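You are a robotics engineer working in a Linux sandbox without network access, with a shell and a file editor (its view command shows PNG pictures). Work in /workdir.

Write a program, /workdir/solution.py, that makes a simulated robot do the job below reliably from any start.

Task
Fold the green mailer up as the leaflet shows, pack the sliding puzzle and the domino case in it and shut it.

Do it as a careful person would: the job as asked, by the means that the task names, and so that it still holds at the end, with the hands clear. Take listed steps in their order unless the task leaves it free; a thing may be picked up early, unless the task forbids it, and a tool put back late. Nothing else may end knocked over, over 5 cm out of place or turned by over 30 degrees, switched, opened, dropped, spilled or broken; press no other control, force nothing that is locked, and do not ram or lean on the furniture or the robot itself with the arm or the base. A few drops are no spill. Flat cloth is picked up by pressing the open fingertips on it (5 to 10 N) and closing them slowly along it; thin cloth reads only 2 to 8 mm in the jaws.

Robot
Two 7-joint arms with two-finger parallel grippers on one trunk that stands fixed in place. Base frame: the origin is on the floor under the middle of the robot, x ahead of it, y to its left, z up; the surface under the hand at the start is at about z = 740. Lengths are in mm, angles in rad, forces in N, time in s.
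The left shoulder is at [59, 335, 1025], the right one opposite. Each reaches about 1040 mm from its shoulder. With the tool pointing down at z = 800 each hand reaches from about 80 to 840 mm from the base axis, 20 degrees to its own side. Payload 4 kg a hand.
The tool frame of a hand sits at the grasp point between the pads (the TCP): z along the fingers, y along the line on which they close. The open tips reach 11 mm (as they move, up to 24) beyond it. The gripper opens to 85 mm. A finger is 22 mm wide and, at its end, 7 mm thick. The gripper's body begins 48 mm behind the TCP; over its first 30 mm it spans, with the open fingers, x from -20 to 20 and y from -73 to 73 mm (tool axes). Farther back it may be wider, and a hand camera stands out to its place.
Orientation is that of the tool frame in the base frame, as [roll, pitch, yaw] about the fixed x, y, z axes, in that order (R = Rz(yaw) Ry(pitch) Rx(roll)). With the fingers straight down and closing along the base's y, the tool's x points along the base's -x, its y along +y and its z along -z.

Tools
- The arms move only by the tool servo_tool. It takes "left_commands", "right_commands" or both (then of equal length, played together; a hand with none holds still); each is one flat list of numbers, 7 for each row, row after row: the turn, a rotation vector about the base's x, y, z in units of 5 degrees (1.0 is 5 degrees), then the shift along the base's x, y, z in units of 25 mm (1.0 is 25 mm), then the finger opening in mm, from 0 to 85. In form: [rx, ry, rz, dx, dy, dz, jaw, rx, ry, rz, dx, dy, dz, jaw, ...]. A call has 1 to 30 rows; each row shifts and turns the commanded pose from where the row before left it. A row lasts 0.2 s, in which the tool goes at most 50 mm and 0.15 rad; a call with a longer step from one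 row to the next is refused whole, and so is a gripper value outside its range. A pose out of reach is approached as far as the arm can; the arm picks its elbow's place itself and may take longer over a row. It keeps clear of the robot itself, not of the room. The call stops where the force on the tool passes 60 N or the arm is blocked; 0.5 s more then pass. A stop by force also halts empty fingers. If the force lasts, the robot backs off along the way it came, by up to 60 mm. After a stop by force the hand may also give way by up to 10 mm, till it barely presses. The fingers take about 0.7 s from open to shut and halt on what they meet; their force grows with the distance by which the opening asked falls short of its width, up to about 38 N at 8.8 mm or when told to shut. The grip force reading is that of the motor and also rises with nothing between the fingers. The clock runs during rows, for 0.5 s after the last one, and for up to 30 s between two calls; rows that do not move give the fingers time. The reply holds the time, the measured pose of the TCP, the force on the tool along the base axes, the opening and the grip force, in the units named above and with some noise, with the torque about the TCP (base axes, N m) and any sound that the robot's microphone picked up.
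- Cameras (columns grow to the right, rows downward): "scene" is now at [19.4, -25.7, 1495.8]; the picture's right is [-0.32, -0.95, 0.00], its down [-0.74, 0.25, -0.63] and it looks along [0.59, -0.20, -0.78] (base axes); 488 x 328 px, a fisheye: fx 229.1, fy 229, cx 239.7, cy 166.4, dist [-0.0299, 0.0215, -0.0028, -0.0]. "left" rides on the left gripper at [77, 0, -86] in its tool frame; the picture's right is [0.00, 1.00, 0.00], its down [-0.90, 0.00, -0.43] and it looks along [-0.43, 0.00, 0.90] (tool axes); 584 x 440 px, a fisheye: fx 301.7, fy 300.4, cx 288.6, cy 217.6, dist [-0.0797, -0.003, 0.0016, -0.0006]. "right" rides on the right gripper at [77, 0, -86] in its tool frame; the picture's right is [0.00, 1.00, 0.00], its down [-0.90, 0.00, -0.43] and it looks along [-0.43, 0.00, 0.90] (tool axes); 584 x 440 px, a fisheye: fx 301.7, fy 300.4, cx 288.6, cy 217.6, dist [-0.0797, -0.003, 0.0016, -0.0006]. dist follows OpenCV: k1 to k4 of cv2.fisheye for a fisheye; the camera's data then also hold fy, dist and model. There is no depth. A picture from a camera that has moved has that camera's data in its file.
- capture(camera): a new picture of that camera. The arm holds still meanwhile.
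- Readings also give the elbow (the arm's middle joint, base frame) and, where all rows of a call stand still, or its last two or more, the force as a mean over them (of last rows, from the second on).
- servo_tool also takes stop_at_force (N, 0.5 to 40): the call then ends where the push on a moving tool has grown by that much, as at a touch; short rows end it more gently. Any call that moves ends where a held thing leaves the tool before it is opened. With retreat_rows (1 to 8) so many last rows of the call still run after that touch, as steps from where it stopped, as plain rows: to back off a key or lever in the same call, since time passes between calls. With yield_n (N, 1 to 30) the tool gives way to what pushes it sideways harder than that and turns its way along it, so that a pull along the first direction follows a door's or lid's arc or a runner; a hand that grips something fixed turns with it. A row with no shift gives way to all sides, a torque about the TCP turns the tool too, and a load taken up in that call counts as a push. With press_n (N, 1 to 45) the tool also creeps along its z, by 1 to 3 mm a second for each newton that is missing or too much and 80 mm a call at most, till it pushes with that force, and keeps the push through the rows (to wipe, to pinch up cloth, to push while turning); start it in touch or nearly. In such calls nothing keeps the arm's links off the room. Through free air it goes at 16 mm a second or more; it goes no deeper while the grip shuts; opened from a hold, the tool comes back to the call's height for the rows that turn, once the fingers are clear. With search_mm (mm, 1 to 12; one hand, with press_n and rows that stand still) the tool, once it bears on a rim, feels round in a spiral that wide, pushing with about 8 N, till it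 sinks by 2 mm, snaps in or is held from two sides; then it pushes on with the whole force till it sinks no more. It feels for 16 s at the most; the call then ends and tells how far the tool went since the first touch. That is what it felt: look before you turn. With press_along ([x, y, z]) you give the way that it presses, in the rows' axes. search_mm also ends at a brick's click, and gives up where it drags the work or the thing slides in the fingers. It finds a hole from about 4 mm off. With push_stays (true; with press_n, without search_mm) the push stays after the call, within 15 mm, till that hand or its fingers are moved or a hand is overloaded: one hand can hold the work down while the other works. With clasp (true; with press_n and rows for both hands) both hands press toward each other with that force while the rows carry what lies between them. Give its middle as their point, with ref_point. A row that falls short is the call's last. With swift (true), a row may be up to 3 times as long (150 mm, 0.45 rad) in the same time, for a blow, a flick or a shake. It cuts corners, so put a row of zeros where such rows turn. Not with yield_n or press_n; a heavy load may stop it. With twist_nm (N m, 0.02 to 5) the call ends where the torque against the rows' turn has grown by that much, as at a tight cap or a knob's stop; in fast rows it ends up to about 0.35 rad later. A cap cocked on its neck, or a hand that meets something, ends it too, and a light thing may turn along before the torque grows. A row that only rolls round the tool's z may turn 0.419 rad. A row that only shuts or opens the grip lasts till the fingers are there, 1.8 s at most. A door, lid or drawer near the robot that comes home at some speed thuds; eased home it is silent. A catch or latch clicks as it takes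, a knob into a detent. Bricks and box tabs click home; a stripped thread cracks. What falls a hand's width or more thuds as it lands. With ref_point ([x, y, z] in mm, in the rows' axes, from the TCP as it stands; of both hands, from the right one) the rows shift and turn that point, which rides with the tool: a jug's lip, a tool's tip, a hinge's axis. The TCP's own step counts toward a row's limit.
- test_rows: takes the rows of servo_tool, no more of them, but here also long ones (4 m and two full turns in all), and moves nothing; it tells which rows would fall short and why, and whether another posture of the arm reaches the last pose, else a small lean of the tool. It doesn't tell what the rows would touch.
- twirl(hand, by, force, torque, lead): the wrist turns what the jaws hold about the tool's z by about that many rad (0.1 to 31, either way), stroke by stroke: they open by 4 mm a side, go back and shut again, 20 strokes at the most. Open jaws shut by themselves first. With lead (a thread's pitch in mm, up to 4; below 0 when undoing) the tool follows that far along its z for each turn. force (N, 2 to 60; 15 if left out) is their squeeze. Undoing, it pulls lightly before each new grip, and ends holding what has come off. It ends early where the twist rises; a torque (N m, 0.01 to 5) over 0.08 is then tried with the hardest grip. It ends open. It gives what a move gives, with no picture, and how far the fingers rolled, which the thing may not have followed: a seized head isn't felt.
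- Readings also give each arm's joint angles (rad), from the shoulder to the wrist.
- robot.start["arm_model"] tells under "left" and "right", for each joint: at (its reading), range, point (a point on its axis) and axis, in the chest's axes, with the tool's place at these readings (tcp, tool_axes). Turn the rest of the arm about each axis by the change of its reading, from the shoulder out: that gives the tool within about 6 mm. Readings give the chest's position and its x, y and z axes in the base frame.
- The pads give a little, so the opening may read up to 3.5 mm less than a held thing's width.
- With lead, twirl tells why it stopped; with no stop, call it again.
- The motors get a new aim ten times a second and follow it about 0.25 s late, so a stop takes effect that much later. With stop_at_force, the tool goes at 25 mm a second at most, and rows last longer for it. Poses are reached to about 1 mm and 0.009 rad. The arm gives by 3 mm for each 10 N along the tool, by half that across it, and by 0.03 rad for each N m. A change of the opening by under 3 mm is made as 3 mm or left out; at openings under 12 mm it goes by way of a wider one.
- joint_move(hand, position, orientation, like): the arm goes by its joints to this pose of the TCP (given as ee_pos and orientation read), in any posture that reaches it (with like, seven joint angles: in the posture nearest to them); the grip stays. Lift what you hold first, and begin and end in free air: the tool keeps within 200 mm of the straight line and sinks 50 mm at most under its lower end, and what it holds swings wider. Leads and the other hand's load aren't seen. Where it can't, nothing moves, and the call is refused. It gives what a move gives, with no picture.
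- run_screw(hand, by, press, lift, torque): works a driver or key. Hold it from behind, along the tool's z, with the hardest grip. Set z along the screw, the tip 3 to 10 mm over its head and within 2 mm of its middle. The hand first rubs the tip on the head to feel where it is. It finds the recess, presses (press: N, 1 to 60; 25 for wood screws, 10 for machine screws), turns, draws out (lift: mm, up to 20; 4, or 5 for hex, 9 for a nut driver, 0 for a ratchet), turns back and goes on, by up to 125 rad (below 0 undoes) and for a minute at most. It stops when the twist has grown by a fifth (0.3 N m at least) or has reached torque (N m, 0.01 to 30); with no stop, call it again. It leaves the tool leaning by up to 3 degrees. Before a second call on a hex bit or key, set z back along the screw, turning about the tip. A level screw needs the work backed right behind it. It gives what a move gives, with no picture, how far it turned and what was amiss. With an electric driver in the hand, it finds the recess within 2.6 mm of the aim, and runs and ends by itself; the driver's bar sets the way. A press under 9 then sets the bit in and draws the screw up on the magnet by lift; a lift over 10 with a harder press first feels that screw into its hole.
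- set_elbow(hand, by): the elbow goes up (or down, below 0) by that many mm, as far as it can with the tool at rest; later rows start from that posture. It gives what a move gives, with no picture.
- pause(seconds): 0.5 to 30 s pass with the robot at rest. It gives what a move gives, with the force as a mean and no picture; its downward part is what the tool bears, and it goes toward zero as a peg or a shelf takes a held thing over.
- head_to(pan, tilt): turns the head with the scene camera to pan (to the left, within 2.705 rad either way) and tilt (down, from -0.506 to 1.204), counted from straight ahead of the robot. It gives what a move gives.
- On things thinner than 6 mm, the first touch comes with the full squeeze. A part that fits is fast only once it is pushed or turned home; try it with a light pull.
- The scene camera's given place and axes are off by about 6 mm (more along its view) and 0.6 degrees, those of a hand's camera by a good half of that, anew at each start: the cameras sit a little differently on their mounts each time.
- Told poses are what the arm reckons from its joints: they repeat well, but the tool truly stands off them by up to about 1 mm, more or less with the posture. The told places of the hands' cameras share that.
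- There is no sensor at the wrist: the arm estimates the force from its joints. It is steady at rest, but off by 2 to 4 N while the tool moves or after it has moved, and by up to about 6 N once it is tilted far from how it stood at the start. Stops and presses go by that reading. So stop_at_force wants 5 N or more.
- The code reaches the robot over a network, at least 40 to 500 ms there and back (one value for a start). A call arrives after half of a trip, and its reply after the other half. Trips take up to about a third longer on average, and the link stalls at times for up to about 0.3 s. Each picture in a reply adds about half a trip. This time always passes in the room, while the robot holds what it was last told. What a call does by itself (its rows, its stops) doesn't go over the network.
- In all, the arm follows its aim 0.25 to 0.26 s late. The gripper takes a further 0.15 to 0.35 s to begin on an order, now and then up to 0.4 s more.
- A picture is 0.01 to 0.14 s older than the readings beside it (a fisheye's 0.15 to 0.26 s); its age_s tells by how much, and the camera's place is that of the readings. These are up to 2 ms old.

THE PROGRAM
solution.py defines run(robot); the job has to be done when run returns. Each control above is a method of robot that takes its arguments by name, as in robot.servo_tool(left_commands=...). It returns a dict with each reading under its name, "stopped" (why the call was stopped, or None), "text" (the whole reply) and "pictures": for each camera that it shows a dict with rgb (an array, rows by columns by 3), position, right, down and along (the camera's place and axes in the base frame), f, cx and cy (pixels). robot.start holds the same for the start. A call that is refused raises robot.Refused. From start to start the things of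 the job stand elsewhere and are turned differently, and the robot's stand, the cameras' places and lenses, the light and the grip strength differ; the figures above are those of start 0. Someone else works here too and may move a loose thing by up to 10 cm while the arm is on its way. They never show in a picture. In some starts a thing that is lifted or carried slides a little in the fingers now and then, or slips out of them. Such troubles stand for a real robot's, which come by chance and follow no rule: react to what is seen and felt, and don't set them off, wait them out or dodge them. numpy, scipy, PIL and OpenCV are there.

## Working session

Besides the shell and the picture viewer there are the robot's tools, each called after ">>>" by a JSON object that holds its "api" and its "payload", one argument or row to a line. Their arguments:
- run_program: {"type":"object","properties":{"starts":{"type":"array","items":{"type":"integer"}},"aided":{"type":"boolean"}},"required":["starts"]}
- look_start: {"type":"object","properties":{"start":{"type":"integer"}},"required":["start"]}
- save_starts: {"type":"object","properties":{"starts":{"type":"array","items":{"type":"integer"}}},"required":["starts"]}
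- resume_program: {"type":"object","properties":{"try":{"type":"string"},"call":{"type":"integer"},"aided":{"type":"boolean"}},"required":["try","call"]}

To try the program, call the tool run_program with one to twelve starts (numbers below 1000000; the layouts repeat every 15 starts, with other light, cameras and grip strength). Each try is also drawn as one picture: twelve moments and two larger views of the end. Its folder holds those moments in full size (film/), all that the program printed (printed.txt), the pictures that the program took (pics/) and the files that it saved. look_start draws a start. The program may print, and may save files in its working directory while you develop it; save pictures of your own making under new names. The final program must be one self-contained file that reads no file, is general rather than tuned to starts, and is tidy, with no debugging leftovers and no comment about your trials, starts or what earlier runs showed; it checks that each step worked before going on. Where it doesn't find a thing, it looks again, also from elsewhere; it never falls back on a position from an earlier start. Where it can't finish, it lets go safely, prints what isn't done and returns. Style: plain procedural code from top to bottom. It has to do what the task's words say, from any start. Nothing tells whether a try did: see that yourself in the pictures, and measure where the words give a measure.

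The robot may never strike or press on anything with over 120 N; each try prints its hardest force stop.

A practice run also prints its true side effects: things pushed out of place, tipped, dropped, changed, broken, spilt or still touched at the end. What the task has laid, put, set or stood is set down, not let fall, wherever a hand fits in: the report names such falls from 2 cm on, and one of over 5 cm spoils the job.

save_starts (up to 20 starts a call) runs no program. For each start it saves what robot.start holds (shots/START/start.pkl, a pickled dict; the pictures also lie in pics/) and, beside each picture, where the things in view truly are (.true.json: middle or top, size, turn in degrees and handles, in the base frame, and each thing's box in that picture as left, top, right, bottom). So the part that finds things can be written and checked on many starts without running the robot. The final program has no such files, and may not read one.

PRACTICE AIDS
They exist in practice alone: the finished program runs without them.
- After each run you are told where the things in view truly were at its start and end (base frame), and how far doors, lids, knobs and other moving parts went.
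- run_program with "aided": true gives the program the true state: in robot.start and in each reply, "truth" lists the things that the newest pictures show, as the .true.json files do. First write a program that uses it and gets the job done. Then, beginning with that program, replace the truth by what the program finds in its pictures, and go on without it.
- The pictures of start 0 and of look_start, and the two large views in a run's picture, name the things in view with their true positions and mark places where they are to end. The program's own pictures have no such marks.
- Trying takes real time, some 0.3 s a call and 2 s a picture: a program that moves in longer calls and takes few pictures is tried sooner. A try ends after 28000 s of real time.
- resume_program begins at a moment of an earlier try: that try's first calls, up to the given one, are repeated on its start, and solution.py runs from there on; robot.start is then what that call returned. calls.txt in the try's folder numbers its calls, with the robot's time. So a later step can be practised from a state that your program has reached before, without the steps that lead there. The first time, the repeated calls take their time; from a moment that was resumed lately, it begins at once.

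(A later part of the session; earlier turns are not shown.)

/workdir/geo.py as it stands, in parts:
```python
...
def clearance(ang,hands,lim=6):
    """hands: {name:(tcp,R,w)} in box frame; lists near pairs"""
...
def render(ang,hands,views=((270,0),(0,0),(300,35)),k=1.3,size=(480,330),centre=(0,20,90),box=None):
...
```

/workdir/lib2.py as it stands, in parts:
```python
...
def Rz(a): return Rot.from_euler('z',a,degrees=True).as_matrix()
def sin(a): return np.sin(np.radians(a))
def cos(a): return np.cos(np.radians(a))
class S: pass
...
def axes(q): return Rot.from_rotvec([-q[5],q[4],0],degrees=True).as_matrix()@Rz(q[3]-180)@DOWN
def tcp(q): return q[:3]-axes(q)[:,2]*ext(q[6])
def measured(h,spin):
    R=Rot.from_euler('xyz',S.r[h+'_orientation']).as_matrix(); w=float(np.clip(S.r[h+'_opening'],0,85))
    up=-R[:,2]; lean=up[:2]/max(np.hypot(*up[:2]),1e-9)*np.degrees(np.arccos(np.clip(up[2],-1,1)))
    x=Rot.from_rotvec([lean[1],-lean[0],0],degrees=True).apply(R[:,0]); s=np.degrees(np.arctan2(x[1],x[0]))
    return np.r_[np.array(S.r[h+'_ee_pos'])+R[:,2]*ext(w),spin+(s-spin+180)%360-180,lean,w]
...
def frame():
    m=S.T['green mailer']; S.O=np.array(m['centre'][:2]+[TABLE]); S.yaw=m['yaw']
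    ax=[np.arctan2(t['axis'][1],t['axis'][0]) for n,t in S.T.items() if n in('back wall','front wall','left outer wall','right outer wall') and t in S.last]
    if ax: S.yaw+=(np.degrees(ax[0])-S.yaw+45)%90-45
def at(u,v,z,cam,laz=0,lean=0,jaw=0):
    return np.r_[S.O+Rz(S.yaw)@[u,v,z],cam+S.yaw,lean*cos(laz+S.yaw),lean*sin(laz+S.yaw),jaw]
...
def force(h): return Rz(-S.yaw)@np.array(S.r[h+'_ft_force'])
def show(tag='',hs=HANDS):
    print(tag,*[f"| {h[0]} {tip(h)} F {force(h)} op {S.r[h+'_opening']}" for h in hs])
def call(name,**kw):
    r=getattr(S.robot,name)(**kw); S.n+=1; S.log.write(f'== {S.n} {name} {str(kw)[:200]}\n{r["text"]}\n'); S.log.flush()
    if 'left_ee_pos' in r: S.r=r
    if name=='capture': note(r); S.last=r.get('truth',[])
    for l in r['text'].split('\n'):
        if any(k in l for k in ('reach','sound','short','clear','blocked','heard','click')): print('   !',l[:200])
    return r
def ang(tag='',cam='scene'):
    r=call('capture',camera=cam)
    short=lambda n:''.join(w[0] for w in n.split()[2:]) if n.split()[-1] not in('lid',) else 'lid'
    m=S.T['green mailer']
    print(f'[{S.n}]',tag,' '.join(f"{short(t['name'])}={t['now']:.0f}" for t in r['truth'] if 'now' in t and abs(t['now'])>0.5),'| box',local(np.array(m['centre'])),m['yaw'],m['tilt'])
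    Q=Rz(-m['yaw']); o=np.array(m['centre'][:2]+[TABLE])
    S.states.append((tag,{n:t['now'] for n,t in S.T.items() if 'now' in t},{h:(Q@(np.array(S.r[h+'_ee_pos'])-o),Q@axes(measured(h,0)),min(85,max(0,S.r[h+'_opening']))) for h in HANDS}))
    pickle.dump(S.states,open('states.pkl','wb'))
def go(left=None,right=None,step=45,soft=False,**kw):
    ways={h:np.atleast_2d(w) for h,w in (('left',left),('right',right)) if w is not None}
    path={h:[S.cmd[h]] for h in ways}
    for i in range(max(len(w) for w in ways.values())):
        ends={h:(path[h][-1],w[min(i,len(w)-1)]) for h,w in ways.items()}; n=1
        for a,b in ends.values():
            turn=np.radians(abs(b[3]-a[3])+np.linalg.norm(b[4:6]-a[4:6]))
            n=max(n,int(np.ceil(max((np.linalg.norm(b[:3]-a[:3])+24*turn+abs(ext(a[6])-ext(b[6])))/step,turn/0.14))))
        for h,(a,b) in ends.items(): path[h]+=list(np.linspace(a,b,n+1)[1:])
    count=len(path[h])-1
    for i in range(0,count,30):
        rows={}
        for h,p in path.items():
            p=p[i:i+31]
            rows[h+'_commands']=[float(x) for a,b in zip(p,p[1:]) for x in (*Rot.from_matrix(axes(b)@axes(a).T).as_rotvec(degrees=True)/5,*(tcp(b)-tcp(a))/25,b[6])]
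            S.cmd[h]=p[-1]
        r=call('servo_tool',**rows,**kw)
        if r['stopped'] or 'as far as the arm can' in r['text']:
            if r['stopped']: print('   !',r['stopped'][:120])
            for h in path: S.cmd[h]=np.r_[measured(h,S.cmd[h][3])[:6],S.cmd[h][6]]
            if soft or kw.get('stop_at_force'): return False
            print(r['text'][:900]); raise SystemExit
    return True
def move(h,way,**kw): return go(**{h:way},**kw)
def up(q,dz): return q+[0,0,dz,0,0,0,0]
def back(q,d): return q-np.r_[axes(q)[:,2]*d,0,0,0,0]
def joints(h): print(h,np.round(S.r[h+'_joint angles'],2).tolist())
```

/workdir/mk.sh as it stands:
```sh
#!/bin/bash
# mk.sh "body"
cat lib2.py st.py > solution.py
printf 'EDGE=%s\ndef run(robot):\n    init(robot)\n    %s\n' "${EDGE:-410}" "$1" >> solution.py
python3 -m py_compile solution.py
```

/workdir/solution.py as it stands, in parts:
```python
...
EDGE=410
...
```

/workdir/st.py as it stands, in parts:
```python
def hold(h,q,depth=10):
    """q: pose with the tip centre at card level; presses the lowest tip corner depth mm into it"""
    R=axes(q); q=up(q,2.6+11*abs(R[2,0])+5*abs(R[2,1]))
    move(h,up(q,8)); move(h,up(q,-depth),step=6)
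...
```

```bash
cd /workdir && cat >> lib2.py <<'E'
def _mirror(poly): return [(-u,v) for u,v in poly][::-1]
def _sym(half): return half+_mirror(half)
PANELS={'base':(None,(0,0),(1,0),_sym([(88.2,-54.6),(88.2,54.6)])),
 'front wall':('base',(0,-54.6),(-1,0),_sym([(0,-106),(7,-109),(10,-116.5),(85,-116.5),(85,-54.6)])),
 'back wall':('base',(0,54.6),(1,0),_sym([(85,54.6),(85,118.3)])),
 'lid':('back wall',(0,118.3),(1,0),_sym([(77,118.3),(77,223)])),
 'tuck flap':('lid',(0,223),(1,0),_sym([(71.5,223),(71.5,261),(66,274),(53,280)]))}
for side,s in (('right',1),('left',-1)):
    m=(lambda p:p) if s>0 else _mirror
    for name,parent,u,poly in (
      ('front ear','front wall',85,[(85,-114.5),(112,-113),(135,-99),(135,-60),(132,-57),(85,-57)]),
      ('back ear','back wall',85,[(85,57),(132,57),(135,60),(135,99),(112,113),(85,115)]),
      ('outer wall','base',88.2,[(88.2,-55.3),(151.4,-55.3),(151.4,55.3),(88.2,55.3)]),
      ('wall top',side+' outer wall',151.4,[(151.4,-52),(158,-52),(158,52),(151.4,52)]),
      ('inner wall',side+' wall top',158,[(158,-52),(220,-48),(220,48),(158,52)]),
      ('lid wing','lid',77,[(77,120),(92,123),(107,133),(120,148),(131,165),(131,198),(77,216)])):
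        PANELS[side+' '+name]=(parent,(s*u,0),(0,-s),m(poly))
def placed(name,ang):
    parent,o,ax,_=PANELS[name]
    if parent is None: return np.eye(3),np.array([0,0,1.3])
    R,t=placed(parent,ang); o=np.array([*o,0.]); Q=Rot.from_rotvec(np.radians(ang.get(name,0))*np.array([*ax,0.])).as_matrix()
    return R@Q, t+R@(o-Q@o)
def touch(name,ang,u,v,cam,laz,lean,gap=0):
    """shut fingertips on the outer face of a panel at its flat coordinates u, v"""
    R,t=placed(name,ang); q=at(*(R@[u,v,-1.3-gap]+t),cam,laz,lean); n=-Rz(S.yaw)@R[:,2]; A=axes(q)
    q[:3]+=11*np.clip(n@A[:,0]/0.3,-1,1)*A[:,0]+5*np.clip(n@A[:,1]/0.3,-1,1)*A[:,1]
    return q
E
cat > off.py <<'E'
"""offline clearance checks"""
from lib2 import *
import geo
S.O=np.zeros(3); S.yaw=0
_rows=[]
def chk(tag,ang,lim=8,draw=False,**hands):
    H={h:(tcp(q),axes(q),q[6]) for h,q in hands.items()}
    print(tag,geo.clearance(ang,H,lim))
    if draw:
        im=geo.render(ang,H,draw if draw is not True else ((270,0),(0,0),(300,35))); cv2.putText(im,str(tag),(5,15),0,0.5,(0,0,200)); _rows.append(im); cv2.imwrite('v/r.png',np.vstack(_rows))
E
python3 - <<'E'
from off import *
for th,r,cam,laz,lean in ((15,75,335,185,82),(28,72,330,180,80),(50,66,310,172,78),(70,58,290,165,75),(90,52,270,160,65),(115,50,255,160,55),(140,50,245,165,45),(145,50,245,165,45)):
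    a={'back wall':th}
    chk(th,a,left=touch('back wall',a,-68,54.6+r,cam,laz,lean),right=at(0,-35,11,270,270,50,85))
E
```

```text
15 l.pad-llw:-1 l.pad-bw:1 l.pad-l:-0 l.pad-lbe:4 l.fol-llw:-1 l.fol-bw:2 l.fol-l:-1 l.fol-lbe:-0 l.fol-table:-5 l.knu-llw:-1 l.knu-lbe:-1 l.knu-table:-11 l.lnk-llw:3 l.lnk-lbe:-0 l.lnk-table:-7 l.cpl-llw:-1 l.cpl-lbe:-1 l.cpl-low:6 l.cpl-table:-22 l.drv-table:-17 l.palm-lbe:5 l.palm-table:-15 l.body-table:-13 l.box-table:-35 r.pad-b:0 r.fol-b:6 r.cam-table:-5
28 l.pad-llw:-1 l.pad-l:-1 l.fol-llw:-1 l.fol-bw:0 l.fol-l:1 l.fol-lbe:1 l.knu-llw:-1 l.knu-lbe:-1 l.knu-table:7 l.lnk-llw:-0 l.lnk-lbe:5 l.cpl-llw:-1 l.cpl-lbe:-1 l.cpl-table:-2 l.drv-table:3 l.palm-table:5 l.box-table:-15 r.pad-b:0 r.fol-b:6 r.cam-table:-5
50 l.pad-llw:-1 l.pad-bw:-1 l.pad-l:-1 l.fol-llw:1 l.fol-bw:0 l.fol-l:1 l.fol-lbe:1 l.knu-llw:-1 l.knu-lbe:-1 l.lnk-llw:-1 l.cpl-llw:-1 l.cpl-lbe:-1 l.drv-llw:7 l.palm-llw:2 r.pad-b:0 r.fol-b:6 r.cam-table:-5
70 l.pad-llw:3 l.pad-bw:-0 l.pad-l:1 l.pad-lbe:4 l.fol-llw:6 l.fol-bw:1 l.fol-l:5 l.fol-lbe:3 l.knu-llw:5 l.knu-lbe:-0 l.lnk-llw:3 l.cpl-lbe:-1 l.palm-llw:6 r.pad-b:0 r.fol-b:6 r.cam-table:-5
90 l.pad-llw:7 l.pad-bw:0 l.pad-l:4 l.pad-lbe:6 l.fol-bw:3 l.fol-l:6 l.fol-lbe:5 l.knu-lbe:7 l.cpl-lbe:8 r.pad-b:0 r.fol-b:6 r.cam-table:-5
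115 l.pad-bw:0 l.fol-bw:3 r.pad-b:0 r.fol-b:6 r.cam-table:-5
140 l.pad-bw:0 l.fol-bw:4 r.pad-b:0 r.fol-b:6 r.box-l:-0 r.box-tf:-1 r.cam-table:-5
145 l.pad-bw:0 l.fol-bw:3 r.pad-b:0 r.fol-b:6 r.body-tf:-1 r.box-l:-1 r.box-tf:-1 r.cam-table:-5
```

```bash
cd /workdir && python3 - <<'E'
from off import *
for th,r,cam,laz,lean in ((28,72,320,180,68),(28,72,300,180,68),(28,72,340,180,68),(50,66,310,172,72),(70,58,300,165,72),(90,52,280,160,65),(115,50,260,160,55),(140,50,245,165,45)):
    a={'back wall':th}
    q=touch('back wall',a,-72,54.6+r,cam,laz,lean); print(q[:3])
    chk(th,a,draw=th in(50,140),left=q,right=at(0,-40,11,270,270,54,85))
E
```

```text
[-75.8 123.7  24.5]
28 l.pad-llw:-1 l.pad-bw:1 l.pad-l:-1 l.fol-llw:-1 l.fol-bw:1 l.fol-l:-0 l.fol-lbe:1 l.knu-llw:-1 l.knu-lbe:1 l.lnk-llw:-1 l.cpl-llw:-1 l.cpl-lbe:-0 r.pad-b:-0 r.pad-fw:6 r.fol-b:5 r.fol-table:8 r.cam-table:-14
[-75.7 125.8  24.8]
28 l.pad-llw:-1 l.pad-bw:3 l.pad-l:-1 l.fol-llw:-1 l.fol-bw:5 l.fol-l:-1 l.fol-lbe:4 l.knu-llw:-1 l.knu-lbe:0 l.lnk-llw:-0 l.cpl-llw:3 l.cpl-lbe:0 l.cpl-table:2 l.drv-table:8 r.pad-b:-0 r.pad-fw:6 r.fol-b:5 r.fol-table:8 r.cam-table:-14
[-75.5 125.1  25.2]
28 l.pad-llw:-1 l.pad-l:-1 l.fol-llw:-1 l.fol-bw:1 l.fol-l:1 l.fol-lbe:5 l.knu-llw:-1 l.knu-lbe:2 l.lnk-llw:-1 l.cpl-llw:-1 l.cpl-lbe:-0 r.pad-b:-0 r.pad-fw:6 r.fol-b:5 r.fol-table:8 r.cam-table:-14
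[-72.8 107.2  44.7]
50 l.pad-llw:-1 l.pad-bw:-0 l.pad-l:-1 l.fol-llw:-0 l.fol-bw:-0 l.fol-l:3 l.fol-lbe:1 l.knu-llw:-1 l.knu-lbe:3 l.lnk-llw:-1 l.cpl-llw:-1 l.cpl-lbe:2 l.drv-llw:4 l.palm-llw:0 r.pad-b:-0 r.pad-fw:6 r.fol-b:5 r.fol-table:8 r.cam-table:-14
[-70.3  86.9  51.3]
70 l.pad-llw:3 l.pad-bw:-0 l.pad-l:2 l.pad-lbe:6 l.fol-llw:6 l.fol-bw:0 l.fol-l:7 l.fol-lbe:1 l.knu-llw:5 l.knu-lbe:2 l.lnk-llw:3 l.cpl-lbe:1 r.pad-b:-0 r.pad-fw:6 r.fol-b:5 r.fol-table:8 r.cam-table:-14
[-68.4  67.4  52.2]
90 l.pad-bw:0 l.pad-l:6 l.pad-lbe:5 l.fol-bw:2 l.fol-l:8 l.fol-lbe:3 l.knu-lbe:5 l.cpl-lbe:4 r.pad-b:-0 r.pad-fw:6 r.fol-b:5 r.fol-table:8 r.cam-table:-14
[-66.4  45.1  49.6]
115 l.pad-bw:0 l.fol-bw:3 l.fol-lbe:7 r.pad-b:-0 r.pad-fw:6 r.fol-b:5 r.fol-table:8 r.cam-table:-14
[-64.8  25.5  39.3]
140 l.pad-bw:0 l.fol-bw:4 r.pad-b:-0 r.pad-fw:6 r.fol-b:5 r.fol-table:8 r.box-tf:2 r.cam-table:-14
```

View /workdir/v/r.png

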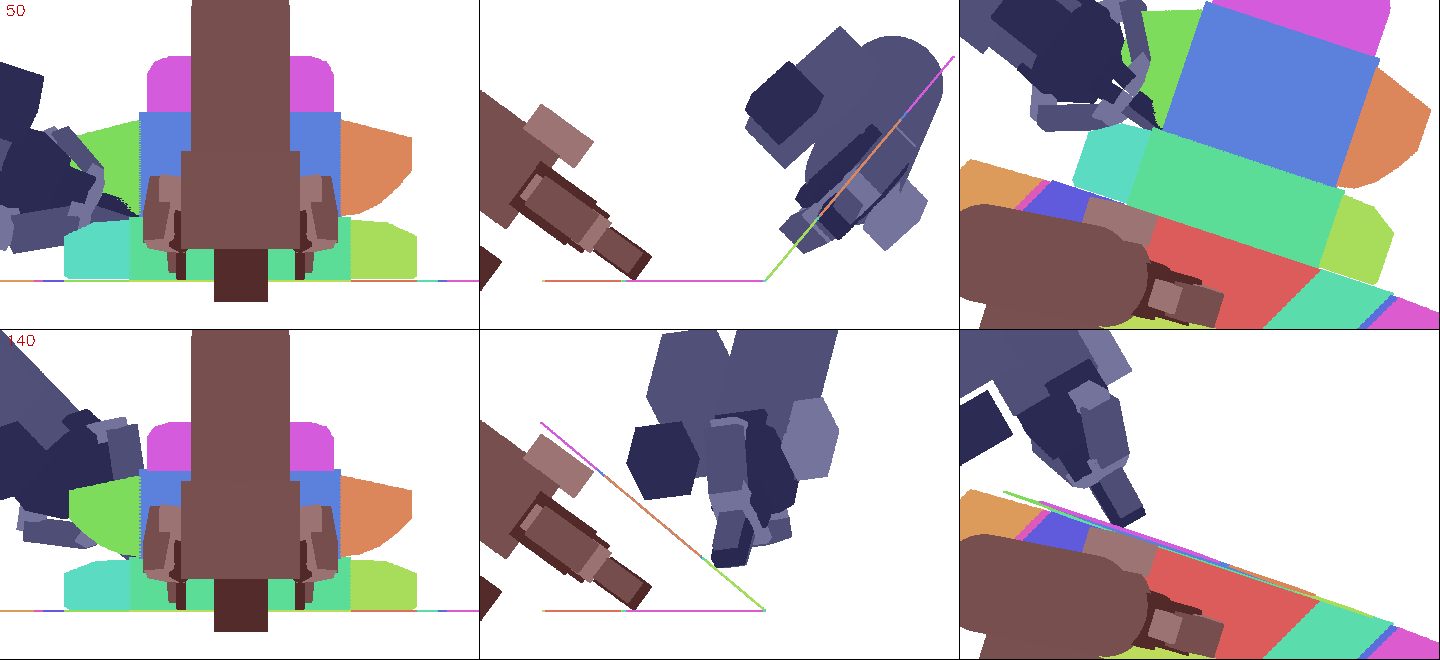

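```bash
cd /workdir && cat >> st.py <<'E'
def keyed(keys,a):
    keys=np.array(keys,float); return [np.interp(a,keys[:,0],k) for k in keys.T[1:]]
def stage_c():
    call('capture',camera='left'); frame()
    m=S.T['back wall']; S.O=np.r_[m['pivot'][:2],TABLE]-Rz(S.yaw)@[0,54.6,0]
    move('left',[at(0,10,120,450,jaw=85),at(0,10,60,450,jaw=85)]); move('left',at(0,10,2,450,jaw=85),step=8)
    move('left',at(0,10,150,450,jaw=85)); ang('flat','left'); frame()
    keys=[(28,72,320,180,68),(50,66,310,172,72),(70,58,300,165,72),(90,52,280,160,65),(115,50,260,160,55),(150,50,245,165,45)]
    def push(a):
        r,cam,laz,lean=keyed(keys,a); return touch('back wall',{'back wall':a},-72,54.6+r,cam,laz,lean)
    move('left',[at(-150,60,170,320),at(-170,125,100,320,180,68),at(-170,125,16,320,180,68)]); joints('left')
    q=at(0,-40,0,270,270,54,85); move('right',up(q,100)); hold('right',q); show('hold'); joints('right'); ang('held','left'); frame()
    move('left',at(-72,125,16,320,180,68),step=20); show('under'); ang('under','left')
    a0=28
    for A in (50,75,100,125,140,150):
        move('left',[push(a) for a in np.linspace(a0,A,6)],step=20); show(A); ang(A,'scene'); a0=A
    move('left',[push(a) for a in np.linspace(150,65,8)],step=20); ang('free','scene'); joints('left')
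    move('left',back(S.cmd['left'],100)); move('right',up(S.cmd['right'],20),step=5); move('right',up(back(S.cmd['right'],100),50)); ang('off')
E
./mk.sh "stage_c()"
```

```text
(no output)
```

>>> {"api": "resume_program", "payload": {
  "try": "017_start4",
  "call": 39,
  "aided": true
}}

```text
start 4: the program ran to its end; ended at 101 s after 30 calls; force stops 0; side effects: none; picture: runs/018_start4/film.png
truly, at the start (base frame, mm): green mailer middle [556.0, 120.0, 741.0], turned -83.0 degrees; sliding puzzle middle [480.0, -189.0, 754.0], turned -114.0 degrees; green mailer inside top [560.0, 120.0, 743.0], turned -83.0 degrees; domino case middle [573.0, -239.0, 754.0], turned -121.0 degrees; order board middle [529.0, -215.0, 742.0], turned -118.0 degrees; green mailer left outer wall middle [542.0, 239.0, 741.0], turned to -0.0 degrees (shut 90.0, open 0.0); green mailer left front ear middle [459.0, 218.0, 741.0], turned to -0.0 degrees (shut 90.0, open 0.0); green mailer front wall middle [471.0, 109.0, 741.0], turned to 0.0 degrees (shut 90.0, open 0.0); green mailer left wall top middle [537.0, 274.0, 741.0], turned to 0.0 degrees (shut 90.0, open 0.0); green mailer left back ear middle [627.0, 238.0, 741.0], turned to 0.0 degrees (shut 90.0, open 0.0); green mailer left inner wall middle [533.0, 308.0, 741.0], turned to 0.0 degrees (shut 90.0, open 0.0); green mailer back wall middle [642.0, 131.0, 741.0], turned to -0.0 degrees (shut 90.0, open 0.0); green mailer right inner wall middle [580.0, -68.0, 741.0], turned to 0.0 degrees (shut 90.0, open 0.0); green mailer right wall top middle [575.0, -34.0, 741.0], turned to 0.0 degrees (shut 90.0, open 0.0); green mailer right front ear middle [486.0, 1.0, 741.0], turned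 to -0.0 degrees (shut 90.0, open 0.0); green mailer right outer wall middle [571.0, 1.0, 741.0], turned to -0.0 degrees (shut 90.0, open 0.0)
truly, at the end (base frame, mm): green mailer middle [480.0, 223.0, 741.0], turned -95.0 degrees; sliding puzzle middle [480.0, -189.0, 754.0], turned -114.0 degrees; green mailer inside top [484.0, 223.0, 743.0], turned -95.0 degrees; domino case middle [573.0, -239.0, 754.0], turned -121.0 degrees; green mailer left lid wing middle [575.0, 313.0, 854.0], turned to -29.1 degrees (shut 90.0, open 0.0); green mailer left back ear middle [552.0, 326.0, 770.0], turned to -7.9 degrees (shut 90.0, open 0.0); green mailer front wall middle [395.0, 231.0, 746.0], turned to 8.0 degrees (shut 90.0, open 0.0); green mailer left inner wall middle [496.0, 412.0, 742.0], turned to -0.0 degrees (shut 90.0, open 0.0); green mailer left wall top middle [493.0, 378.0, 742.0], turned to -0.0 degrees (shut 90.0, open 0.0); green mailer left outer wall middle [490.0, 343.0, 742.0], turned to 0.0 degrees (shut 90.0, open 0.0); green mailer right front ear middle [386.0, 122.0, 746.0], turned to 0.1 degrees (shut 90.0, open 0.0); green mailer left front ear middle [405.0, 339.0, 746.0], turned to 0.0 degrees (shut 90.0, open 0.0); green mailer lid middle [555.0, 217.0, 855.0], turned to -0.3 degrees (shut 90.0, open 0.0); green mailer back wall middle [540.0, 218.0, 773.0], turned to 79.5 degrees (shut 90.0, open 0.0); green mailer right outer wall middle [469.0, 104.0, 742.0], turned to 0.0 degrees (shut 90.0, open 0.0); green mailer tuck flap middle [570.0, 216.0, 935.0], turned to 0.0 degrees (shut 90.0, open 0.0)
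truly, parts that move: green mailer left outer wall turns from 90 (shut) to 0 (open) degrees: -0 at the start, -0 to 1.3 on the way, 0 at the end; green mailer left front ear turns from 90 (shut) to 0 (open) degrees: -0 at the start, -0 to -0 on the way, 0 at the end; green mailer front wall turns from 90 (shut) to 0 (open) degrees: 0 at the start, 0 to 22.4 on the way, 8 at the end; green mailer left wall top turns from 90 (shut) to 0 (open) degrees: 0 at the start, 0 to 0 on the way, -0 at the end; green mailer left back ear turns from 90 (shut) to 0 (open) degrees: 0 at the start, -22.1 to 7.2 on the way, -7.9 at the end; green mailer left inner wall turns from 90 (shut) to 0 (open) degrees: 0 at the start, 0 to 0 on the way, -0 at the end; green mailer back wall turns from 90 (shut) to 0 (open) degrees: -0 at the start, -0 to 144.8 on the way, 79.5 at the end; green mailer right inner wall turns from 90 (shut) to 0 (open) degrees: 0 at the start, 0 to 0 on the way, 0 at the end
[5] flat bw=30 fw=8 | box [-0.4 -1.4  1. ] -91.0 0
left [-0.86, 1.62, -0.94, 0.75, -0.03, 1.59, 2.77]
hold | l [-169.5  124.3   16.1] F [-1.1  0.4  0. ] op 0.0 | r [ -0.2 -38.8  11.1] F [ 8.1 -1.6 13.7] op 85.7
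right [1.42, 1.17, 0.11, 1.33, 1.21, 0.9, 0.82]
[10] held fw=8 bw=30 | box [0. 0. 1.] -91.0 0
under | l [-77.8 127.9  18.9] F [-9.1  4.4  1.5] op 0.0 | r [  0.3 -38.9  11.2] F [ 6.8 -2.5 13.1] op 85.7
[12] under fw=8 lbe=2 llw=1 bw=29 | box [ 5.  -0.9  1. ] -94.0 0
50 | l [-74.8 108.2  45.4] F [-4.5  4.3 -2.2] op 0.0 | r [  0.2 -38.   11.5] F [ 6.7 -1.8 14.5] op 85.7
[14] 50 lbe=7 fw=8 llw=-6 bw=49 lid=-3 | box [6.  0.1 4. ] -95.0 3
75 | l [-72.1  83.3  52.8] F [-4.3  5.2  0.5] op 0.0 | r [  0.4 -38.   11.2] F [ 7.2 -2.  14.7] op 85.7
[16] 75 lbe=4 fw=8 llw=-33 low=1 bw=79 lid=-3 row=1 | box [6.  1.1 2. ] -96.0 1
100 | l [-69.8  60.4  53.8] F [-4.   4.7  2.8] op 0.0 | r [  0.4 -38.   11.1] F [ 7.6 -2.  14.5] op 85.7
[18] 100 lbe=2 fw=8 llw=-54 low=1 bw=105 lid=-1 row=1 | box [6.  0.1 1. ] -96.0 0
125 | l [-65.1  37.   47. ] F [1.2 2.2 4.4] op 0.0 | r [  0.3 -38.3  11.1] F [ 7.4 -2.1 14. ] op 85.7
[20] 125 fw=8 lbe=1 llw=-30 bw=129 | box [6.  0.1 1. ] -95.0 0
140 | l [-65.1  27.7  41.1] F [-0.4  4.3  6.7] op 0.0 | r [ -0.  -38.5  11. ] F [ 7.9 -2.6 14.3] op 85.7
[22] 140 lbe=-10 fw=8 llw=-30 bw=140 | box [6.  0.1 1. ] -95.0 0
150 | l [-65.2  23.5  37.6] F [-1.6  9.3  9.3] op 0.0 | r [ -0.  -38.8  11. ] F [ 7.9 -2.8 14.4] op 85.7
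[24] 150 lbe=-22 fw=8 lid=-5 llw=-30 bw=145 | box [6.  0.1 1. ] -95.0 0
[26] free lbe=-8 fw=8 llw=-29 bw=80 rbe=-8 | box [6.  0.1 1. ] -95.0 0
left [-0.79, 1.82, -1.62, 0.87, 0.56, 1.69, 2.51]
[30] off llw=-29 lbe=-8 fw=8 bw=80 | box [6.  0.1 1. ] -95.0 0
```

```bash
cd /workdir && python3 - <<'E'
from off import *
chk('out',{'back wall':28},left=at(-150,185,34,320,165,76))
for z in (30,34,38): chk(('in',z),{'back wall':28},left=at(-72,165,z,320,165,76))
for th,r,cam,laz,lean in ((30,120,325,165,78),(42,95,315,160,78),(55,88,305,158,78),(75,56,290,158,72),(90,52,280,158,65),(115,50,260,160,55),(140,50,245,165,45)):
    a={'back wall':th}
    q=touch('back wall',a,-66,54.6+r,cam,laz,lean); print(q[:3],end=' ')
    chk(th,a,left=q)
E
```

```text
out l.box-table:2
('in', 30) l.knu-llw:6 l.lnk-llw:2 l.cpl-llw:6 l.palm-llw:3 l.box-table:-2
('in', 34) l.pad-llw:7 l.knu-llw:2 l.lnk-llw:-1 l.cpl-llw:3 l.palm-llw:4 l.box-table:2
('in', 38) l.pad-llw:3 l.pad-l:7 l.fol-llw:5 l.knu-llw:-1 l.lnk-llw:-1 l.cpl-llw:-1 l.palm-llw:5 l.box-table:6
[-66.3 165.7  50.9] 30 l.pad-llw:-1 l.pad-l:-1 l.fol-llw:-1 l.fol-l:0 l.knu-llw:-1 l.lnk-llw:-1 l.cpl-llw:-1 l.palm-llw:2
[-64.8 134.5  55.8] 42 l.pad-llw:0 l.pad-l:-0 l.fol-llw:1 l.fol-l:1 l.knu-llw:-1 l.lnk-llw:-1 l.cpl-llw:-1 l.palm-llw:-1
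[-63.5 116.   66.2] 55 l.pad-llw:2 l.pad-l:0 l.fol-llw:2 l.fol-l:1 l.knu-llw:-0 l.lnk-llw:0 l.cpl-llw:3 l.palm-llw:4
[-62.7  81.5  51.6] 75 l.pad-llw:6 l.pad-bw:0 l.pad-l:3 l.fol-bw:1 l.fol-l:8 l.fol-lbe:4 l.knu-lbe:3 l.lnk-llw:8 l.cpl-lbe:2
[-62.1  67.3  51.9] 90 l.pad-bw:0 l.pad-l:6 l.fol-bw:2 l.fol-lbe:6 l.knu-lbe:5 l.cpl-lbe:5
[-60.4  45.1  49.6] 115 l.pad-bw:0 l.fol-bw:3
[-58.8  25.5  39.3] 140 l.pad-bw:0 l.fol-bw:4
```

```bash
cd /workdir && cat > st.py <<'E'
def hold(h,q,depth=10):
    """q: pose with the tip centre at table level; presses the lowest tip corner depth mm into the card"""
    R=axes(q); q=up(q,2.6+11*abs(R[2,0])+5*abs(R[2,1]))
    move(h,up(q,8)); move(h,up(q,-depth),step=6)
def unhold(h,dz=120):
    move(h,up(S.cmd[h],18),step=5); move(h,up(S.cmd[h],dz))
def keyed(keys,a):
    keys=np.array(keys,float); return [np.interp(a,keys[:,0],k) for k in keys.T[1:]]
def look(cam): call('capture',camera=cam); frame()
def drag(h,x,y,yaw,u=0,v=0,cam=450):
    for i in range(5):
        look(h); err=np.hypot(S.O[0]-x,S.O[1]-y); print('drag',S.O,S.yaw)
        if err<7 and abs(S.yaw-yaw)<3: return
        q=at(u,v,0,cam,jaw=85); move(h,up(q,30)); hold(h,q,10)
        d=np.array([x,y,TABLE])-S.O
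        S.O=np.array([x,y,TABLE])+d/max(err,1e-6)*min(err,8); S.yaw=yaw
        move(h,at(u,v,-7.4,cam,jaw=85),step=15,soft=True); show('dragged',[h])
        unhold(h,60)
def stage_a():
    look('left'); move('left',at(0,0,150,450,jaw=85))
    drag('left',EDGE+72,200,-65)
def stage_b():
    q=at(0,90,0,450,90,17,85); move('left',up(q,40)); hold('left',q); look('left')
    R=dict(cam=270,laz=280,lean=50)
    move('right',[at(-35,-150,120,**R),at(-35,-145,-25,**R),at(-35,-110,-25,**R)]); joints('right')
    def arc(a):
        r=np.interp(a,[0,90],[160,145]); return at(np.interp(a,[0,60],[-35,-20]),54.6-r*cos(a)-8*sin(a),r*sin(a)-8*cos(a),**R)
    move('right',[arc(a) for a in np.linspace(0,92,10)],step=20); show('top'); ang('top','left')
    move('right',[arc(a) for a in np.linspace(92,20,8)],step=25)
    move('right',[at(-35,-160,60,**R),at(-35,-160,200,**R)]); ang('free','left')
    unhold('left',150)
def stage_c():
    look('left')
    m=S.T['back wall']; S.O=np.r_[m['pivot'][:2],TABLE]-Rz(S.yaw)@[0,54.6,0]
    move('left',[at(0,0,150,450,jaw=85),at(0,0,70,450,jaw=85)]); move('left',at(0,0,2,450,jaw=85),step=8)
    move('left',at(0,0,150,450,jaw=85)); ang('flat','left'); frame()
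    keys=[(35,120,325,165,78),(45,95,315,160,78),(55,88,305,158,78),(75,56,290,158,72),(90,52,280,158,65),(115,50,260,160,55),(150,50,245,165,45)]
    def push(a):
        r,cam,laz,lean=keyed(keys,a); return touch('back wall',{'back wall':a},-66,54.6+r,cam,laz,lean)
    move('left',[at(-150,60,170,320),at(-150,170,120,320,170,76),at(-150,170,44,320,170,76)]); joints('left')
    q=at(0,-40,0,270,270,54,85); move('right',up(q,100)); hold('right',q); show('hold'); joints('right'); look('left')
    move('left',at(-68,160,44,320,165,76),step=20); show('under'); ang('under','left')
    a0=35
    for A in (55,90,150):
        move('left',[push(a) for a in np.linspace(a0,A,8)],step=20); show(A); ang(A,'scene'); a0=A
    move('left',[push(a) for a in np.linspace(150,70,8)],step=20)
    move('left',back(S.cmd['left'],100)); unhold('right',0); move('right',up(back(S.cmd['right'],100),50)); ang('off')
def stage_d():
    q=at(0,18,0,450,90,3,85); move('left',[at(-120,60,240,360),up(q,220),up(q,60)]); look('left')
E
./mk.sh "stage_a(); stage_b(); stage_c()"
```

```text
(no output)
```

>>> {"api": "run_program", "payload": {
  "starts": [4],
  "aided": true
}}

```text
start 4: the program ran to its end; ended at 14 s after 8 calls; force stops 0; side effects: none; picture: runs/019_start4/film.png
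truly, at the start (base frame, mm): green mailer middle [556.0, 120.0, 741.0], turned -83.0 degrees; sliding puzzle middle [480.0, -189.0, 754.0], turned -114.0 degrees; green mailer inside top [560.0, 120.0, 743.0], turned -83.0 degrees; domino case middle [573.0, -239.0, 754.0], turned -121.0 degrees; order board middle [529.0, -215.0, 742.0], turned -118.0 degrees; green mailer left outer wall middle [542.0, 239.0, 741.0], turned to -0.0 degrees (shut 90.0, open 0.0); green mailer left front ear middle [459.0, 218.0, 741.0], turned to -0.0 degrees (shut 90.0, open 0.0); green mailer front wall middle [471.0, 109.0, 741.0], turned to 0.0 degrees (shut 90.0, open 0.0); green mailer left wall top middle [537.0, 274.0, 741.0], turned to 0.0 degrees (shut 90.0, open 0.0); green mailer left back ear middle [627.0, 238.0, 741.0], turned to 0.0 degrees (shut 90.0, open 0.0); green mailer left inner wall middle [533.0, 308.0, 741.0], turned to 0.0 degrees (shut 90.0, open 0.0); green mailer back wall middle [642.0, 131.0, 741.0], turned to -0.0 degrees (shut 90.0, open 0.0); green mailer right inner wall middle [580.0, -68.0, 741.0], turned to 0.0 degrees (shut 90.0, open 0.0); green mailer right wall top middle [575.0, -34.0, 741.0], turned to 0.0 degrees (shut 90.0, open 0.0); green mailer right front ear middle [486.0, 1.0, 741.0], turned to -0.0 degrees (shut 90.0, open 0.0); green mailer right outer wall middle [571.0, 1.0, 741.0], turned to -0.0 degrees (shut 90.0, open 0.0)
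truly, at the end (base frame, mm): green mailer middle [493.0, 188.0, 742.0], turned -76.0 degrees; sliding puzzle middle [480.0, -189.0, 754.0], turned -114.0 degrees; green mailer inside top [497.0, 189.0, 743.0], turned -76.0 degrees; domino case middle [573.0, -239.0, 754.0], turned -121.0 degrees; green mailer front wall middle [410.0, 168.0, 742.0], turned to 0.1 degrees (shut 90.0, open 0.0); green mailer left outer wall middle [465.0, 305.0, 742.0], turned to 0.0 degrees (shut 90.0, open 0.0); green mailer back wall middle [577.0, 209.0, 742.0], turned to -0.0 degrees (shut 90.0, open 0.0); green mailer left front ear middle [385.0, 274.0, 742.0], turned to 0.0 degrees (shut 90.0, open 0.0); green mailer left back ear middle [550.0, 314.0, 742.0], turned to 0.0 degrees (shut 90.0, open 0.0); green mailer left wall top middle [456.0, 338.0, 742.0], turned to -0.0 degrees (shut 90.0, open 0.0); green mailer right outer wall middle [522.0, 72.0, 742.0], turned to 0.0 degrees (shut 90.0, open 0.0); green mailer right front ear middle [437.0, 62.0, 742.0], turned to 0.1 degrees (shut 90.0, open 0.0); green mailer right back ear middle [602.0, 103.0, 742.0], turned to 0.1 degrees (shut 90.0, open 0.0); green mailer left inner wall middle [448.0, 372.0, 742.0], turned to -0.0 degrees (shut 90.0, open 0.0); green mailer right wall top middle [531.0, 38.0, 742.0], turned to 0.0 degrees (shut 90.0, open 0.0); green mailer lid middle [659.0, 229.0, 742.0], turned to 0.0 degrees (shut 90.0, open 0.0)
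truly, parts that move: green mailer left outer wall turns from 90 (shut) to 0 (open) degrees: -0 at the start, -0 to -0 on the way, 0 at the end; green mailer left front ear turns from 90 (shut) to 0 (open) degrees: -0 at the start, -0 to -0 on the way, 0 at the end; green mailer front wall turns from 90 (shut) to 0 (open) degrees: 0 at the start, 0 to 0.1 on the way, 0.1 at the end; green mailer left wall top turns from 90 (shut) to 0 (open) degrees: 0 at the start, 0 to 0 on the way, -0 at the end; green mailer left back ear turns from 90 (shut) to 0 (open) degrees: 0 at the start, 0 to 0 on the way, 0 at the end; green mailer left inner wall turns from 90 (shut) to 0 (open) degrees: 0 at the start, 0 to 0 on the way, -0 at the end; green mailer back wall turns from 90 (shut) to 0 (open) degrees: -0 at the start, -0 to -0 on the way, -0 at the end; green mailer right inner wall turns from 90 (shut) to 0 (open) degrees: 0 at the start, 0 to 0 on the way, 0 at the end
drag [556. 120. 740.] -83.08877288097531
dragged | l [5.7 3.  1.5] F [ 7.1  3.1 13. ] op 86.7
   ! stopped in row 4 (left hand): the held thing left the tool; the commanded pose is now the measured one
t: 14.3
left_ee_pos: [475.8, 206.2, 762.7]
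left_orientation: [3.14, 0.0, 0.435]
left_ft_force: [0.3, -0.4, -0.9]
left_wrist_torque: [0.09, 0.02, -0.14]
left_opening: 85.3
left_finger_force: 0.1
left_joint angles: [0.326, 0.71, 0.058, 1.902, -0.077, 0.531, -0.651]
left_elbow: [322.0, 247.0, 1343.1]
right_ee_pos: [509.4, -188.7, 1008.5]
right_orientation: [3.142, 0.0, -3.142]
right_ft_force: [-0.7, -1.0, 0.3]
right_wrist_torque: [0.2, -0.07, 0.0]
right_opening: 85.3
right_finger_force: 0.1
right_joint angles: [-0.218, 0.56, -0.871, 1.429, 0.429, 1.351, 2.471]
right_elbow: [272.1, -384.8, 1383.9]
left joints allow a turn about the tool's z of: [4.887, -3.316]
chest position: [0.0, 0.1, 1024.7]
chest axes: [[1.0, 0.0, 0.0], [0.0, 1.0, 0.0], [0.0, 0.0, 1.0]]
head pan, tilt: [0.403, 0.785]
stopped in row 4 (left hand): the held thing left the tool; the commanded pose is now the measured one
```

```bash
cd /workdir && python3 - <<'E'
s=open('lib2.py').read()
s=s.replace("""            if soft or kw.get('stop_at_force'): return False
            print(r['text'][:900]); raise SystemExit""","""            if soft or kw.get('stop_at_force'): return False
            if 'held thing left' in str(r['stopped']): return go(**{h:w[-1] for h,w in ways.items()},step=step,**kw)
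            for h in path: joints(h)
            raise SystemExit""")
open('lib2.py','w').write(s)
E
cat >> st.py <<'E'
def t_drag():
    look('left'); move('left',at(0,0,150,450,jaw=85)); sg=1
    for depth,jaw,step,kw in ((2,85,15,{}),(5,85,15,{}),(5,85,4,{}),(5,85,40,{}),(5,60,15,{}),(5,0,15,{}),(12,60,15,{}),(2,60,15,dict(press_n=6))):
        look('left'); O,y=S.O.copy(),S.yaw
        q=at(0,0,0,450,jaw=jaw); move('left',up(q,30)); hold('left',q,depth); F=force('left')[2]; p=measured('left',0)
        move('left',S.cmd['left']+[0,80*sg,0,15*sg,0,0,0],step=step,soft=True,**kw); p=measured('left',0)-p; F2=force('left')[2]
        unhold('left',60); look('left'); print(depth,jaw,step,kw,'F',F,F2,'hand',p[:4],'box',S.O-O,round(S.yaw-y,1)); sg=-sg
E
./mk.sh "t_drag()"
```

```text
(no output)
```

>>> {"api": "run_program", "payload": {
  "starts": [6],
  "aided": true
}}

```text
start 6: the program ran to its end; ended at 94 s after 66 calls; force stops 0; side effects: none; picture: runs/020_start6/film.png
truly, at the start (base frame, mm): green mailer middle [618.0, 194.0, 741.0], turned -84.0 degrees; sliding puzzle middle [571.0, -150.0, 754.0], turned -158.0 degrees; green mailer inside top [622.0, 195.0, 743.0], turned -84.0 degrees; domino case middle [604.0, -250.0, 754.0], turned -165.0 degrees; green mailer front wall middle [533.0, 186.0, 741.0], turned to 0.0 degrees (shut 90.0, open 0.0); green mailer left front ear middle [523.0, 294.0, 741.0], turned to -0.0 degrees (shut 90.0, open 0.0); green mailer right front ear middle [544.0, 77.0, 741.0], turned to -0.0 degrees (shut 90.0, open 0.0); order board middle [589.0, -202.0, 742.0], turned -162.0 degrees; green mailer left outer wall middle [606.0, 314.0, 741.0], turned to -0.0 degrees (shut 90.0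, open 0.0); green mailer right outer wall middle [630.0, 75.0, 741.0], turned to -0.0 degrees (shut 90.0, open 0.0); green mailer left wall top middle [603.0, 348.0, 741.0], turned to 0.0 degrees (shut 90.0, open 0.0); green mailer right wall top middle [633.0, 40.0, 741.0], turned to 0.0 degrees (shut 90.0, open 0.0); green mailer left inner wall middle [600.0, 382.0, 741.0], turned to 0.0 degrees (shut 90.0, open 0.0); green mailer right inner wall middle [636.0, 6.0, 741.0], turned to 0.0 degrees (shut 90.0, open 0.0); green mailer back wall middle [704.0, 202.0, 741.0], turned to -0.0 degrees (shut 90.0, open 0.0); green mailer left back ear middle [692.0, 311.0, 741.0], turned to 0.0 degrees (shut 90.0, open 0.0)
truly, at the end (base frame, mm): green mailer middle [650.0, 190.0, 742.0], turned -77.0 degrees; sliding puzzle middle [571.0, -150.0, 754.0], turned -158.0 degrees; green mailer inside top [654.0, 190.0, 743.0], turned -77.0 degrees; domino case middle [604.0, -250.0, 754.0], turned -165.0 degrees; green mailer right outer wall middle [677.0, 73.0, 742.0], turned to 0.0 degrees (shut 90.0, open 0.0); green mailer front wall middle [567.0, 171.0, 742.0], turned to 0.2 degrees (shut 90.0, open 0.0); green mailer right front ear middle [592.0, 65.0, 742.0], turned to 0.1 degrees (shut 90.0, open 0.0); green mailer back wall middle [734.0, 209.0, 742.0], turned to -0.0 degrees (shut 90.0, open 0.0); green mailer right wall top middle [684.0, 39.0, 742.0], turned to -0.0 degrees (shut 90.0, open 0.0); green mailer right back ear middle [757.0, 102.0, 742.0], turned to 0.1 degrees (shut 90.0, open 0.0); green mailer right inner wall middle [692.0, 5.0, 742.0], turned to -0.0 degrees (shut 90.0, open 0.0); green mailer left outer wall middle [624.0, 307.0, 742.0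], turned to 0.0 degrees (shut 90.0, open 0.0); green mailer left front ear middle [544.0, 277.0, 742.0], turned to 0.1 degrees (shut 90.0, open 0.0); green mailer left back ear middle [709.0, 315.0, 742.0], turned to 0.1 degrees (shut 90.0, open 0.0); green mailer lid middle [816.0, 227.0, 741.0], turned to 0.0 degrees (shut 90.0, open 0.0); green mailer right lid wing middle [839.0, 129.0, 742.0], turned to 0.0 degrees (shut 90.0, open 0.0)
truly, parts that move: green mailer front wall turns from 90 (shut) to 0 (open) degrees: 0 at the start, 0 to 0.2 on the way, 0.2 at the end; green mailer left front ear turns from 90 (shut) to 0 (open) degrees: -0 at the start, -0 to 0.1 on the way, 0.1 at the end; green mailer right front ear turns from 90 (shut) to 0 (open) degrees: -0 at the start, -0 to 0.1 on the way, 0.1 at the end; green mailer left outer wall turns from 90 (shut) to 0 (open) degrees: -0 at the start, -0 to -0 on the way, 0 at the end; green mailer right outer wall turns from 90 (shut) to 0 (open) degrees: -0 at the start, -0 to -0 on the way, 0 at the end; green mailer left wall top turns from 90 (shut) to 0 (open) degrees: 0 at the start, 0 to 0 on the way, 0 at the end; green mailer right wall top turns from 90 (shut) to 0 (open) degrees: 0 at the start, 0 to 0 on the way, -0 at the end; green mailer left inner wall turns from 90 (shut) to 0 (open) degrees: 0 at the start, 0 to 0 on the way, 0 at the end
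2 85 15 {} F 2.8999999999999995 3.7999999999999994 hand [-0.1 79.1  0.3 15.2] box [ 2. 30.  0.] 0.6
5 85 15 {} F 7.9 6.1 hand [  1.9 -77.5  -0.5 -15. ] box [  6. -54.   0.] -3.5
5 85 4 {} F 7.5 4.7 hand [ 0.8 76.1 -0.4 14.7] box [ 4. 62.  0.] 6.9
5 85 40 {} F 8.4 7.2 hand [  0.9 -78.   -0.6 -15. ] box [  4. -42.   0.] -1.7
5 60 15 {} F 7.4 5.9 hand [ 1.1 77.2 -0.1 14.7] box [ 6. 44.  0.] 1.7
5 0 15 {} F 8.7 6.3 hand [  2.1 -77.5   0.3 -15. ] box [  1. -57.   0.] 0.1
   ! stopped in row 6 (left hand): the held thing left the tool; the commanded pose is now the measured one
12 60 15 {} F 15.799999999999999 0.5999999999999999 hand [ 3.8 62.8  0.5 12.6] box [ 8. 50.  0.] 4.1
2 60 15 {'press_n': 6} F 5.8 5.7 hand [  1.1 -79.2   0.1 -15.3] box [  1. -37.   0.] -1.2
```

```bash
cd /workdir && python3 - <<'E'
s=open('st.py').read()
s=s[:s.index('def t_drag')]+'''def t_drag():
    look('left'); move('left',at(0,0,150,450,jaw=85)); sg=1
    for depth,d,a,n in ((5,0,20,5),(5,0,20,30),(12,0,20,30),(20,0,20,30),(12,60,0,30),(12,60,0,60),(20,60,0,30),(12,60,20,60)):
        look('left'); O,y=S.O.copy(),S.yaw
        q=at(0,0,0,450,jaw=85); move('left',up(q,30)); hold('left',q,depth); F=force('left')[2]; p=measured('left',0)
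        move('left',np.linspace(S.cmd['left'],S.cmd['left']+[0,d*sg,0,a*sg,0,0,0],n+1)[1:],soft=True); p=measured('left',0)-p; F2=force('left')[2]
        unhold('left',60); look('left'); print(depth,d,a,n,'F',round(F),round(F2),'hand',p[:4],'box',S.O-O,round(S.yaw-y,1)); sg=-sg
'''
open('st.py','w').write(s)
E
./mk.sh "t_drag()"
```

```text
(no output)
```

>>> {"api": "run_program", "payload": {
  "starts": [6],
  "aided": true
}}

```text
start 6: the program ran to its end; ended at 147 s after 73 calls; force stops 0; side effects: none; picture: runs/021_start6/film.png
truly, at the start (base frame, mm): green mailer middle [618.0, 194.0, 741.0], turned -84.0 degrees; sliding puzzle middle [571.0, -150.0, 754.0], turned -158.0 degrees; green mailer inside top [622.0, 195.0, 743.0], turned -84.0 degrees; domino case middle [604.0, -250.0, 754.0], turned -165.0 degrees; green mailer front wall middle [533.0, 186.0, 741.0], turned to 0.0 degrees (shut 90.0, open 0.0); green mailer left front ear middle [523.0, 294.0, 741.0], turned to -0.0 degrees (shut 90.0, open 0.0); green mailer right front ear middle [544.0, 77.0, 741.0], turned to -0.0 degrees (shut 90.0, open 0.0); order board middle [589.0, -202.0, 742.0], turned -162.0 degrees; green mailer left outer wall middle [606.0, 314.0, 741.0], turned to -0.0 degrees (shut 90.0, open 0.0); green mailer right outer wall middle [630.0, 75.0, 741.0], turned to -0.0 degrees (shut 90.0, open 0.0); green mailer left wall top middle [603.0, 348.0, 741.0], turned to 0.0 degrees (shut 90.0, open 0.0); green mailer right wall top middle [633.0, 40.0, 741.0], turned to 0.0 degrees (shut 90.0, open 0.0); green mailer left inner wall middle [600.0, 382.0, 741.0], turned to 0.0 degrees (shut 90.0, open 0.0); green mailer right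 inner wall middle [636.0, 6.0, 741.0], turned to 0.0 degrees (shut 90.0, open 0.0); green mailer back wall middle [704.0, 202.0, 741.0], turned to -0.0 degrees (shut 90.0, open 0.0); green mailer left back ear middle [692.0, 311.0, 741.0], turned to 0.0 degrees (shut 90.0, open 0.0)
truly, at the end (base frame, mm): green mailer middle [618.0, 194.0, 742.0], turned -91.0 degrees; sliding puzzle middle [571.0, -150.0, 754.0], turned -158.0 degrees; green mailer inside top [622.0, 194.0, 743.0], turned -91.0 degrees; domino case middle [604.0, -250.0, 754.0], turned -165.0 degrees; green mailer front wall middle [532.0, 196.0, 742.0], turned to 0.1 degrees (shut 90.0, open 0.0); green mailer back wall middle [704.0, 192.0, 742.0], turned to -0.0 degrees (shut 90.0, open 0.0); green mailer right outer wall middle [615.0, 74.0, 742.0], turned to 0.1 degrees (shut 90.0, open 0.0); green mailer right front ear middle [531.0, 87.0, 742.0], turned to 0.0 degrees (shut 90.0, open 0.0); green mailer right back ear middle [700.0, 83.0, 742.0], turned to 0.0 degrees (shut 90.0, open 0.0); green mailer left outer wall middle [621.0, 314.0, 742.0], turned to 0.1 degrees (shut 90.0, open 0.0); green mailer right wall top middle [614.0, 39.0, 742.0], turned to 0.0 degrees (shut 90.0, open 0.0); green mailer left front ear middle [536.0, 305.0, 742.0], turned to 0.0 degrees (shut 90.0, open 0.0); green mailer left back ear middle [705.0, 301.0, 742.0], turned to 0.0 degrees (shut 90.0, open 0.0); green mailer left wall top middle [622.0, 349.0, 742.0], turned to 0.0 degrees (shut 90.0, open 0.0); green mailer right inner wall middle [614.0, 5.0, 742.0], turned to 0.0 degrees (shut 90.0, open 0.0); green mailer lid middle [788.0, 190.0, 741.0], turned to 0.0 degrees (shut 90.0, open 0.0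)
truly, parts that move: green mailer front wall turns from 90 (shut) to 0 (open) degrees: 0 at the start, 0 to 0.1 on the way, 0.1 at the end; green mailer left front ear turns from 90 (shut) to 0 (open) degrees: -0 at the start, -0 to -0 on the way, 0 at the end; green mailer right front ear turns from 90 (shut) to 0 (open) degrees: -0 at the start, -0 to -0 on the way, 0 at the end; green mailer left outer wall turns from 90 (shut) to 0 (open) degrees: -0 at the start, -0 to 0.2 on the way, 0.1 at the end; green mailer right outer wall turns from 90 (shut) to 0 (open) degrees: -0 at the start, -0 to 0.5 on the way, 0.1 at the end; green mailer left wall top turns from 90 (shut) to 0 (open) degrees: 0 at the start, 0 to 0.1 on the way, 0 at the end; green mailer right wall top turns from 90 (shut) to 0 (open) degrees: 0 at the start, 0 to 0 on the way, 0 at the end; green mailer left inner wall turns from 90 (shut) to 0 (open) degrees: 0 at the start, 0 to 0 on the way, 0 at the end
5 0 20 5 F 8 7 hand [ 1.8  0.3  0.3 19.8] box [-5. -3.  0.] 1.2
5 0 20 30 F 7 9 hand [  1.3  -0.1   0.  -19.6] box [0. 0. 0.] -0.6
   ! stopped in row 4 (left hand): the held thing left the tool; the commanded pose is now the measured one
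12 0 20 30 F 17 13 hand [ 4.1  1.1 -1.8 19.6] box [-2. -1.  0.] 0.6
   ! stopped in row 2 (left hand): the held thing left the tool; the commanded pose is now the measured one
20 0 20 30 F 33 24 hand [  5.   -1.6  -2.4 -19.4] box [-3.  2.  0.] -0.6
   ! stopped in row 4 (left hand): the held thing left the tool; the commanded pose is now the measured one
12 60 0 30 F 19 15 hand [ 4.1 52.6 -1.1 -0.5] box [ 3. 46.  0.] -0.6
   ! stopped in row 4 (left hand): the held thing left the tool; the commanded pose is now the measured one
12 60 0 60 F 19 17 hand [  4.1 -53.8  -0.9   0.2] box [ -1. -45.   0.] 0.6
20 60 0 30 F 31 24 hand [ 5.7 49.5 -0.8 -0.5] box [ 2. 45.  0.] -0.6
   ! stopped in row 4 (left hand): the held thing left the tool; the commanded pose is now the measured one
12 60 20 60 F 17 14 hand [  2.5 -55.2  -0.7 -19.2] box [  6. -44.   0.] -6.9
```

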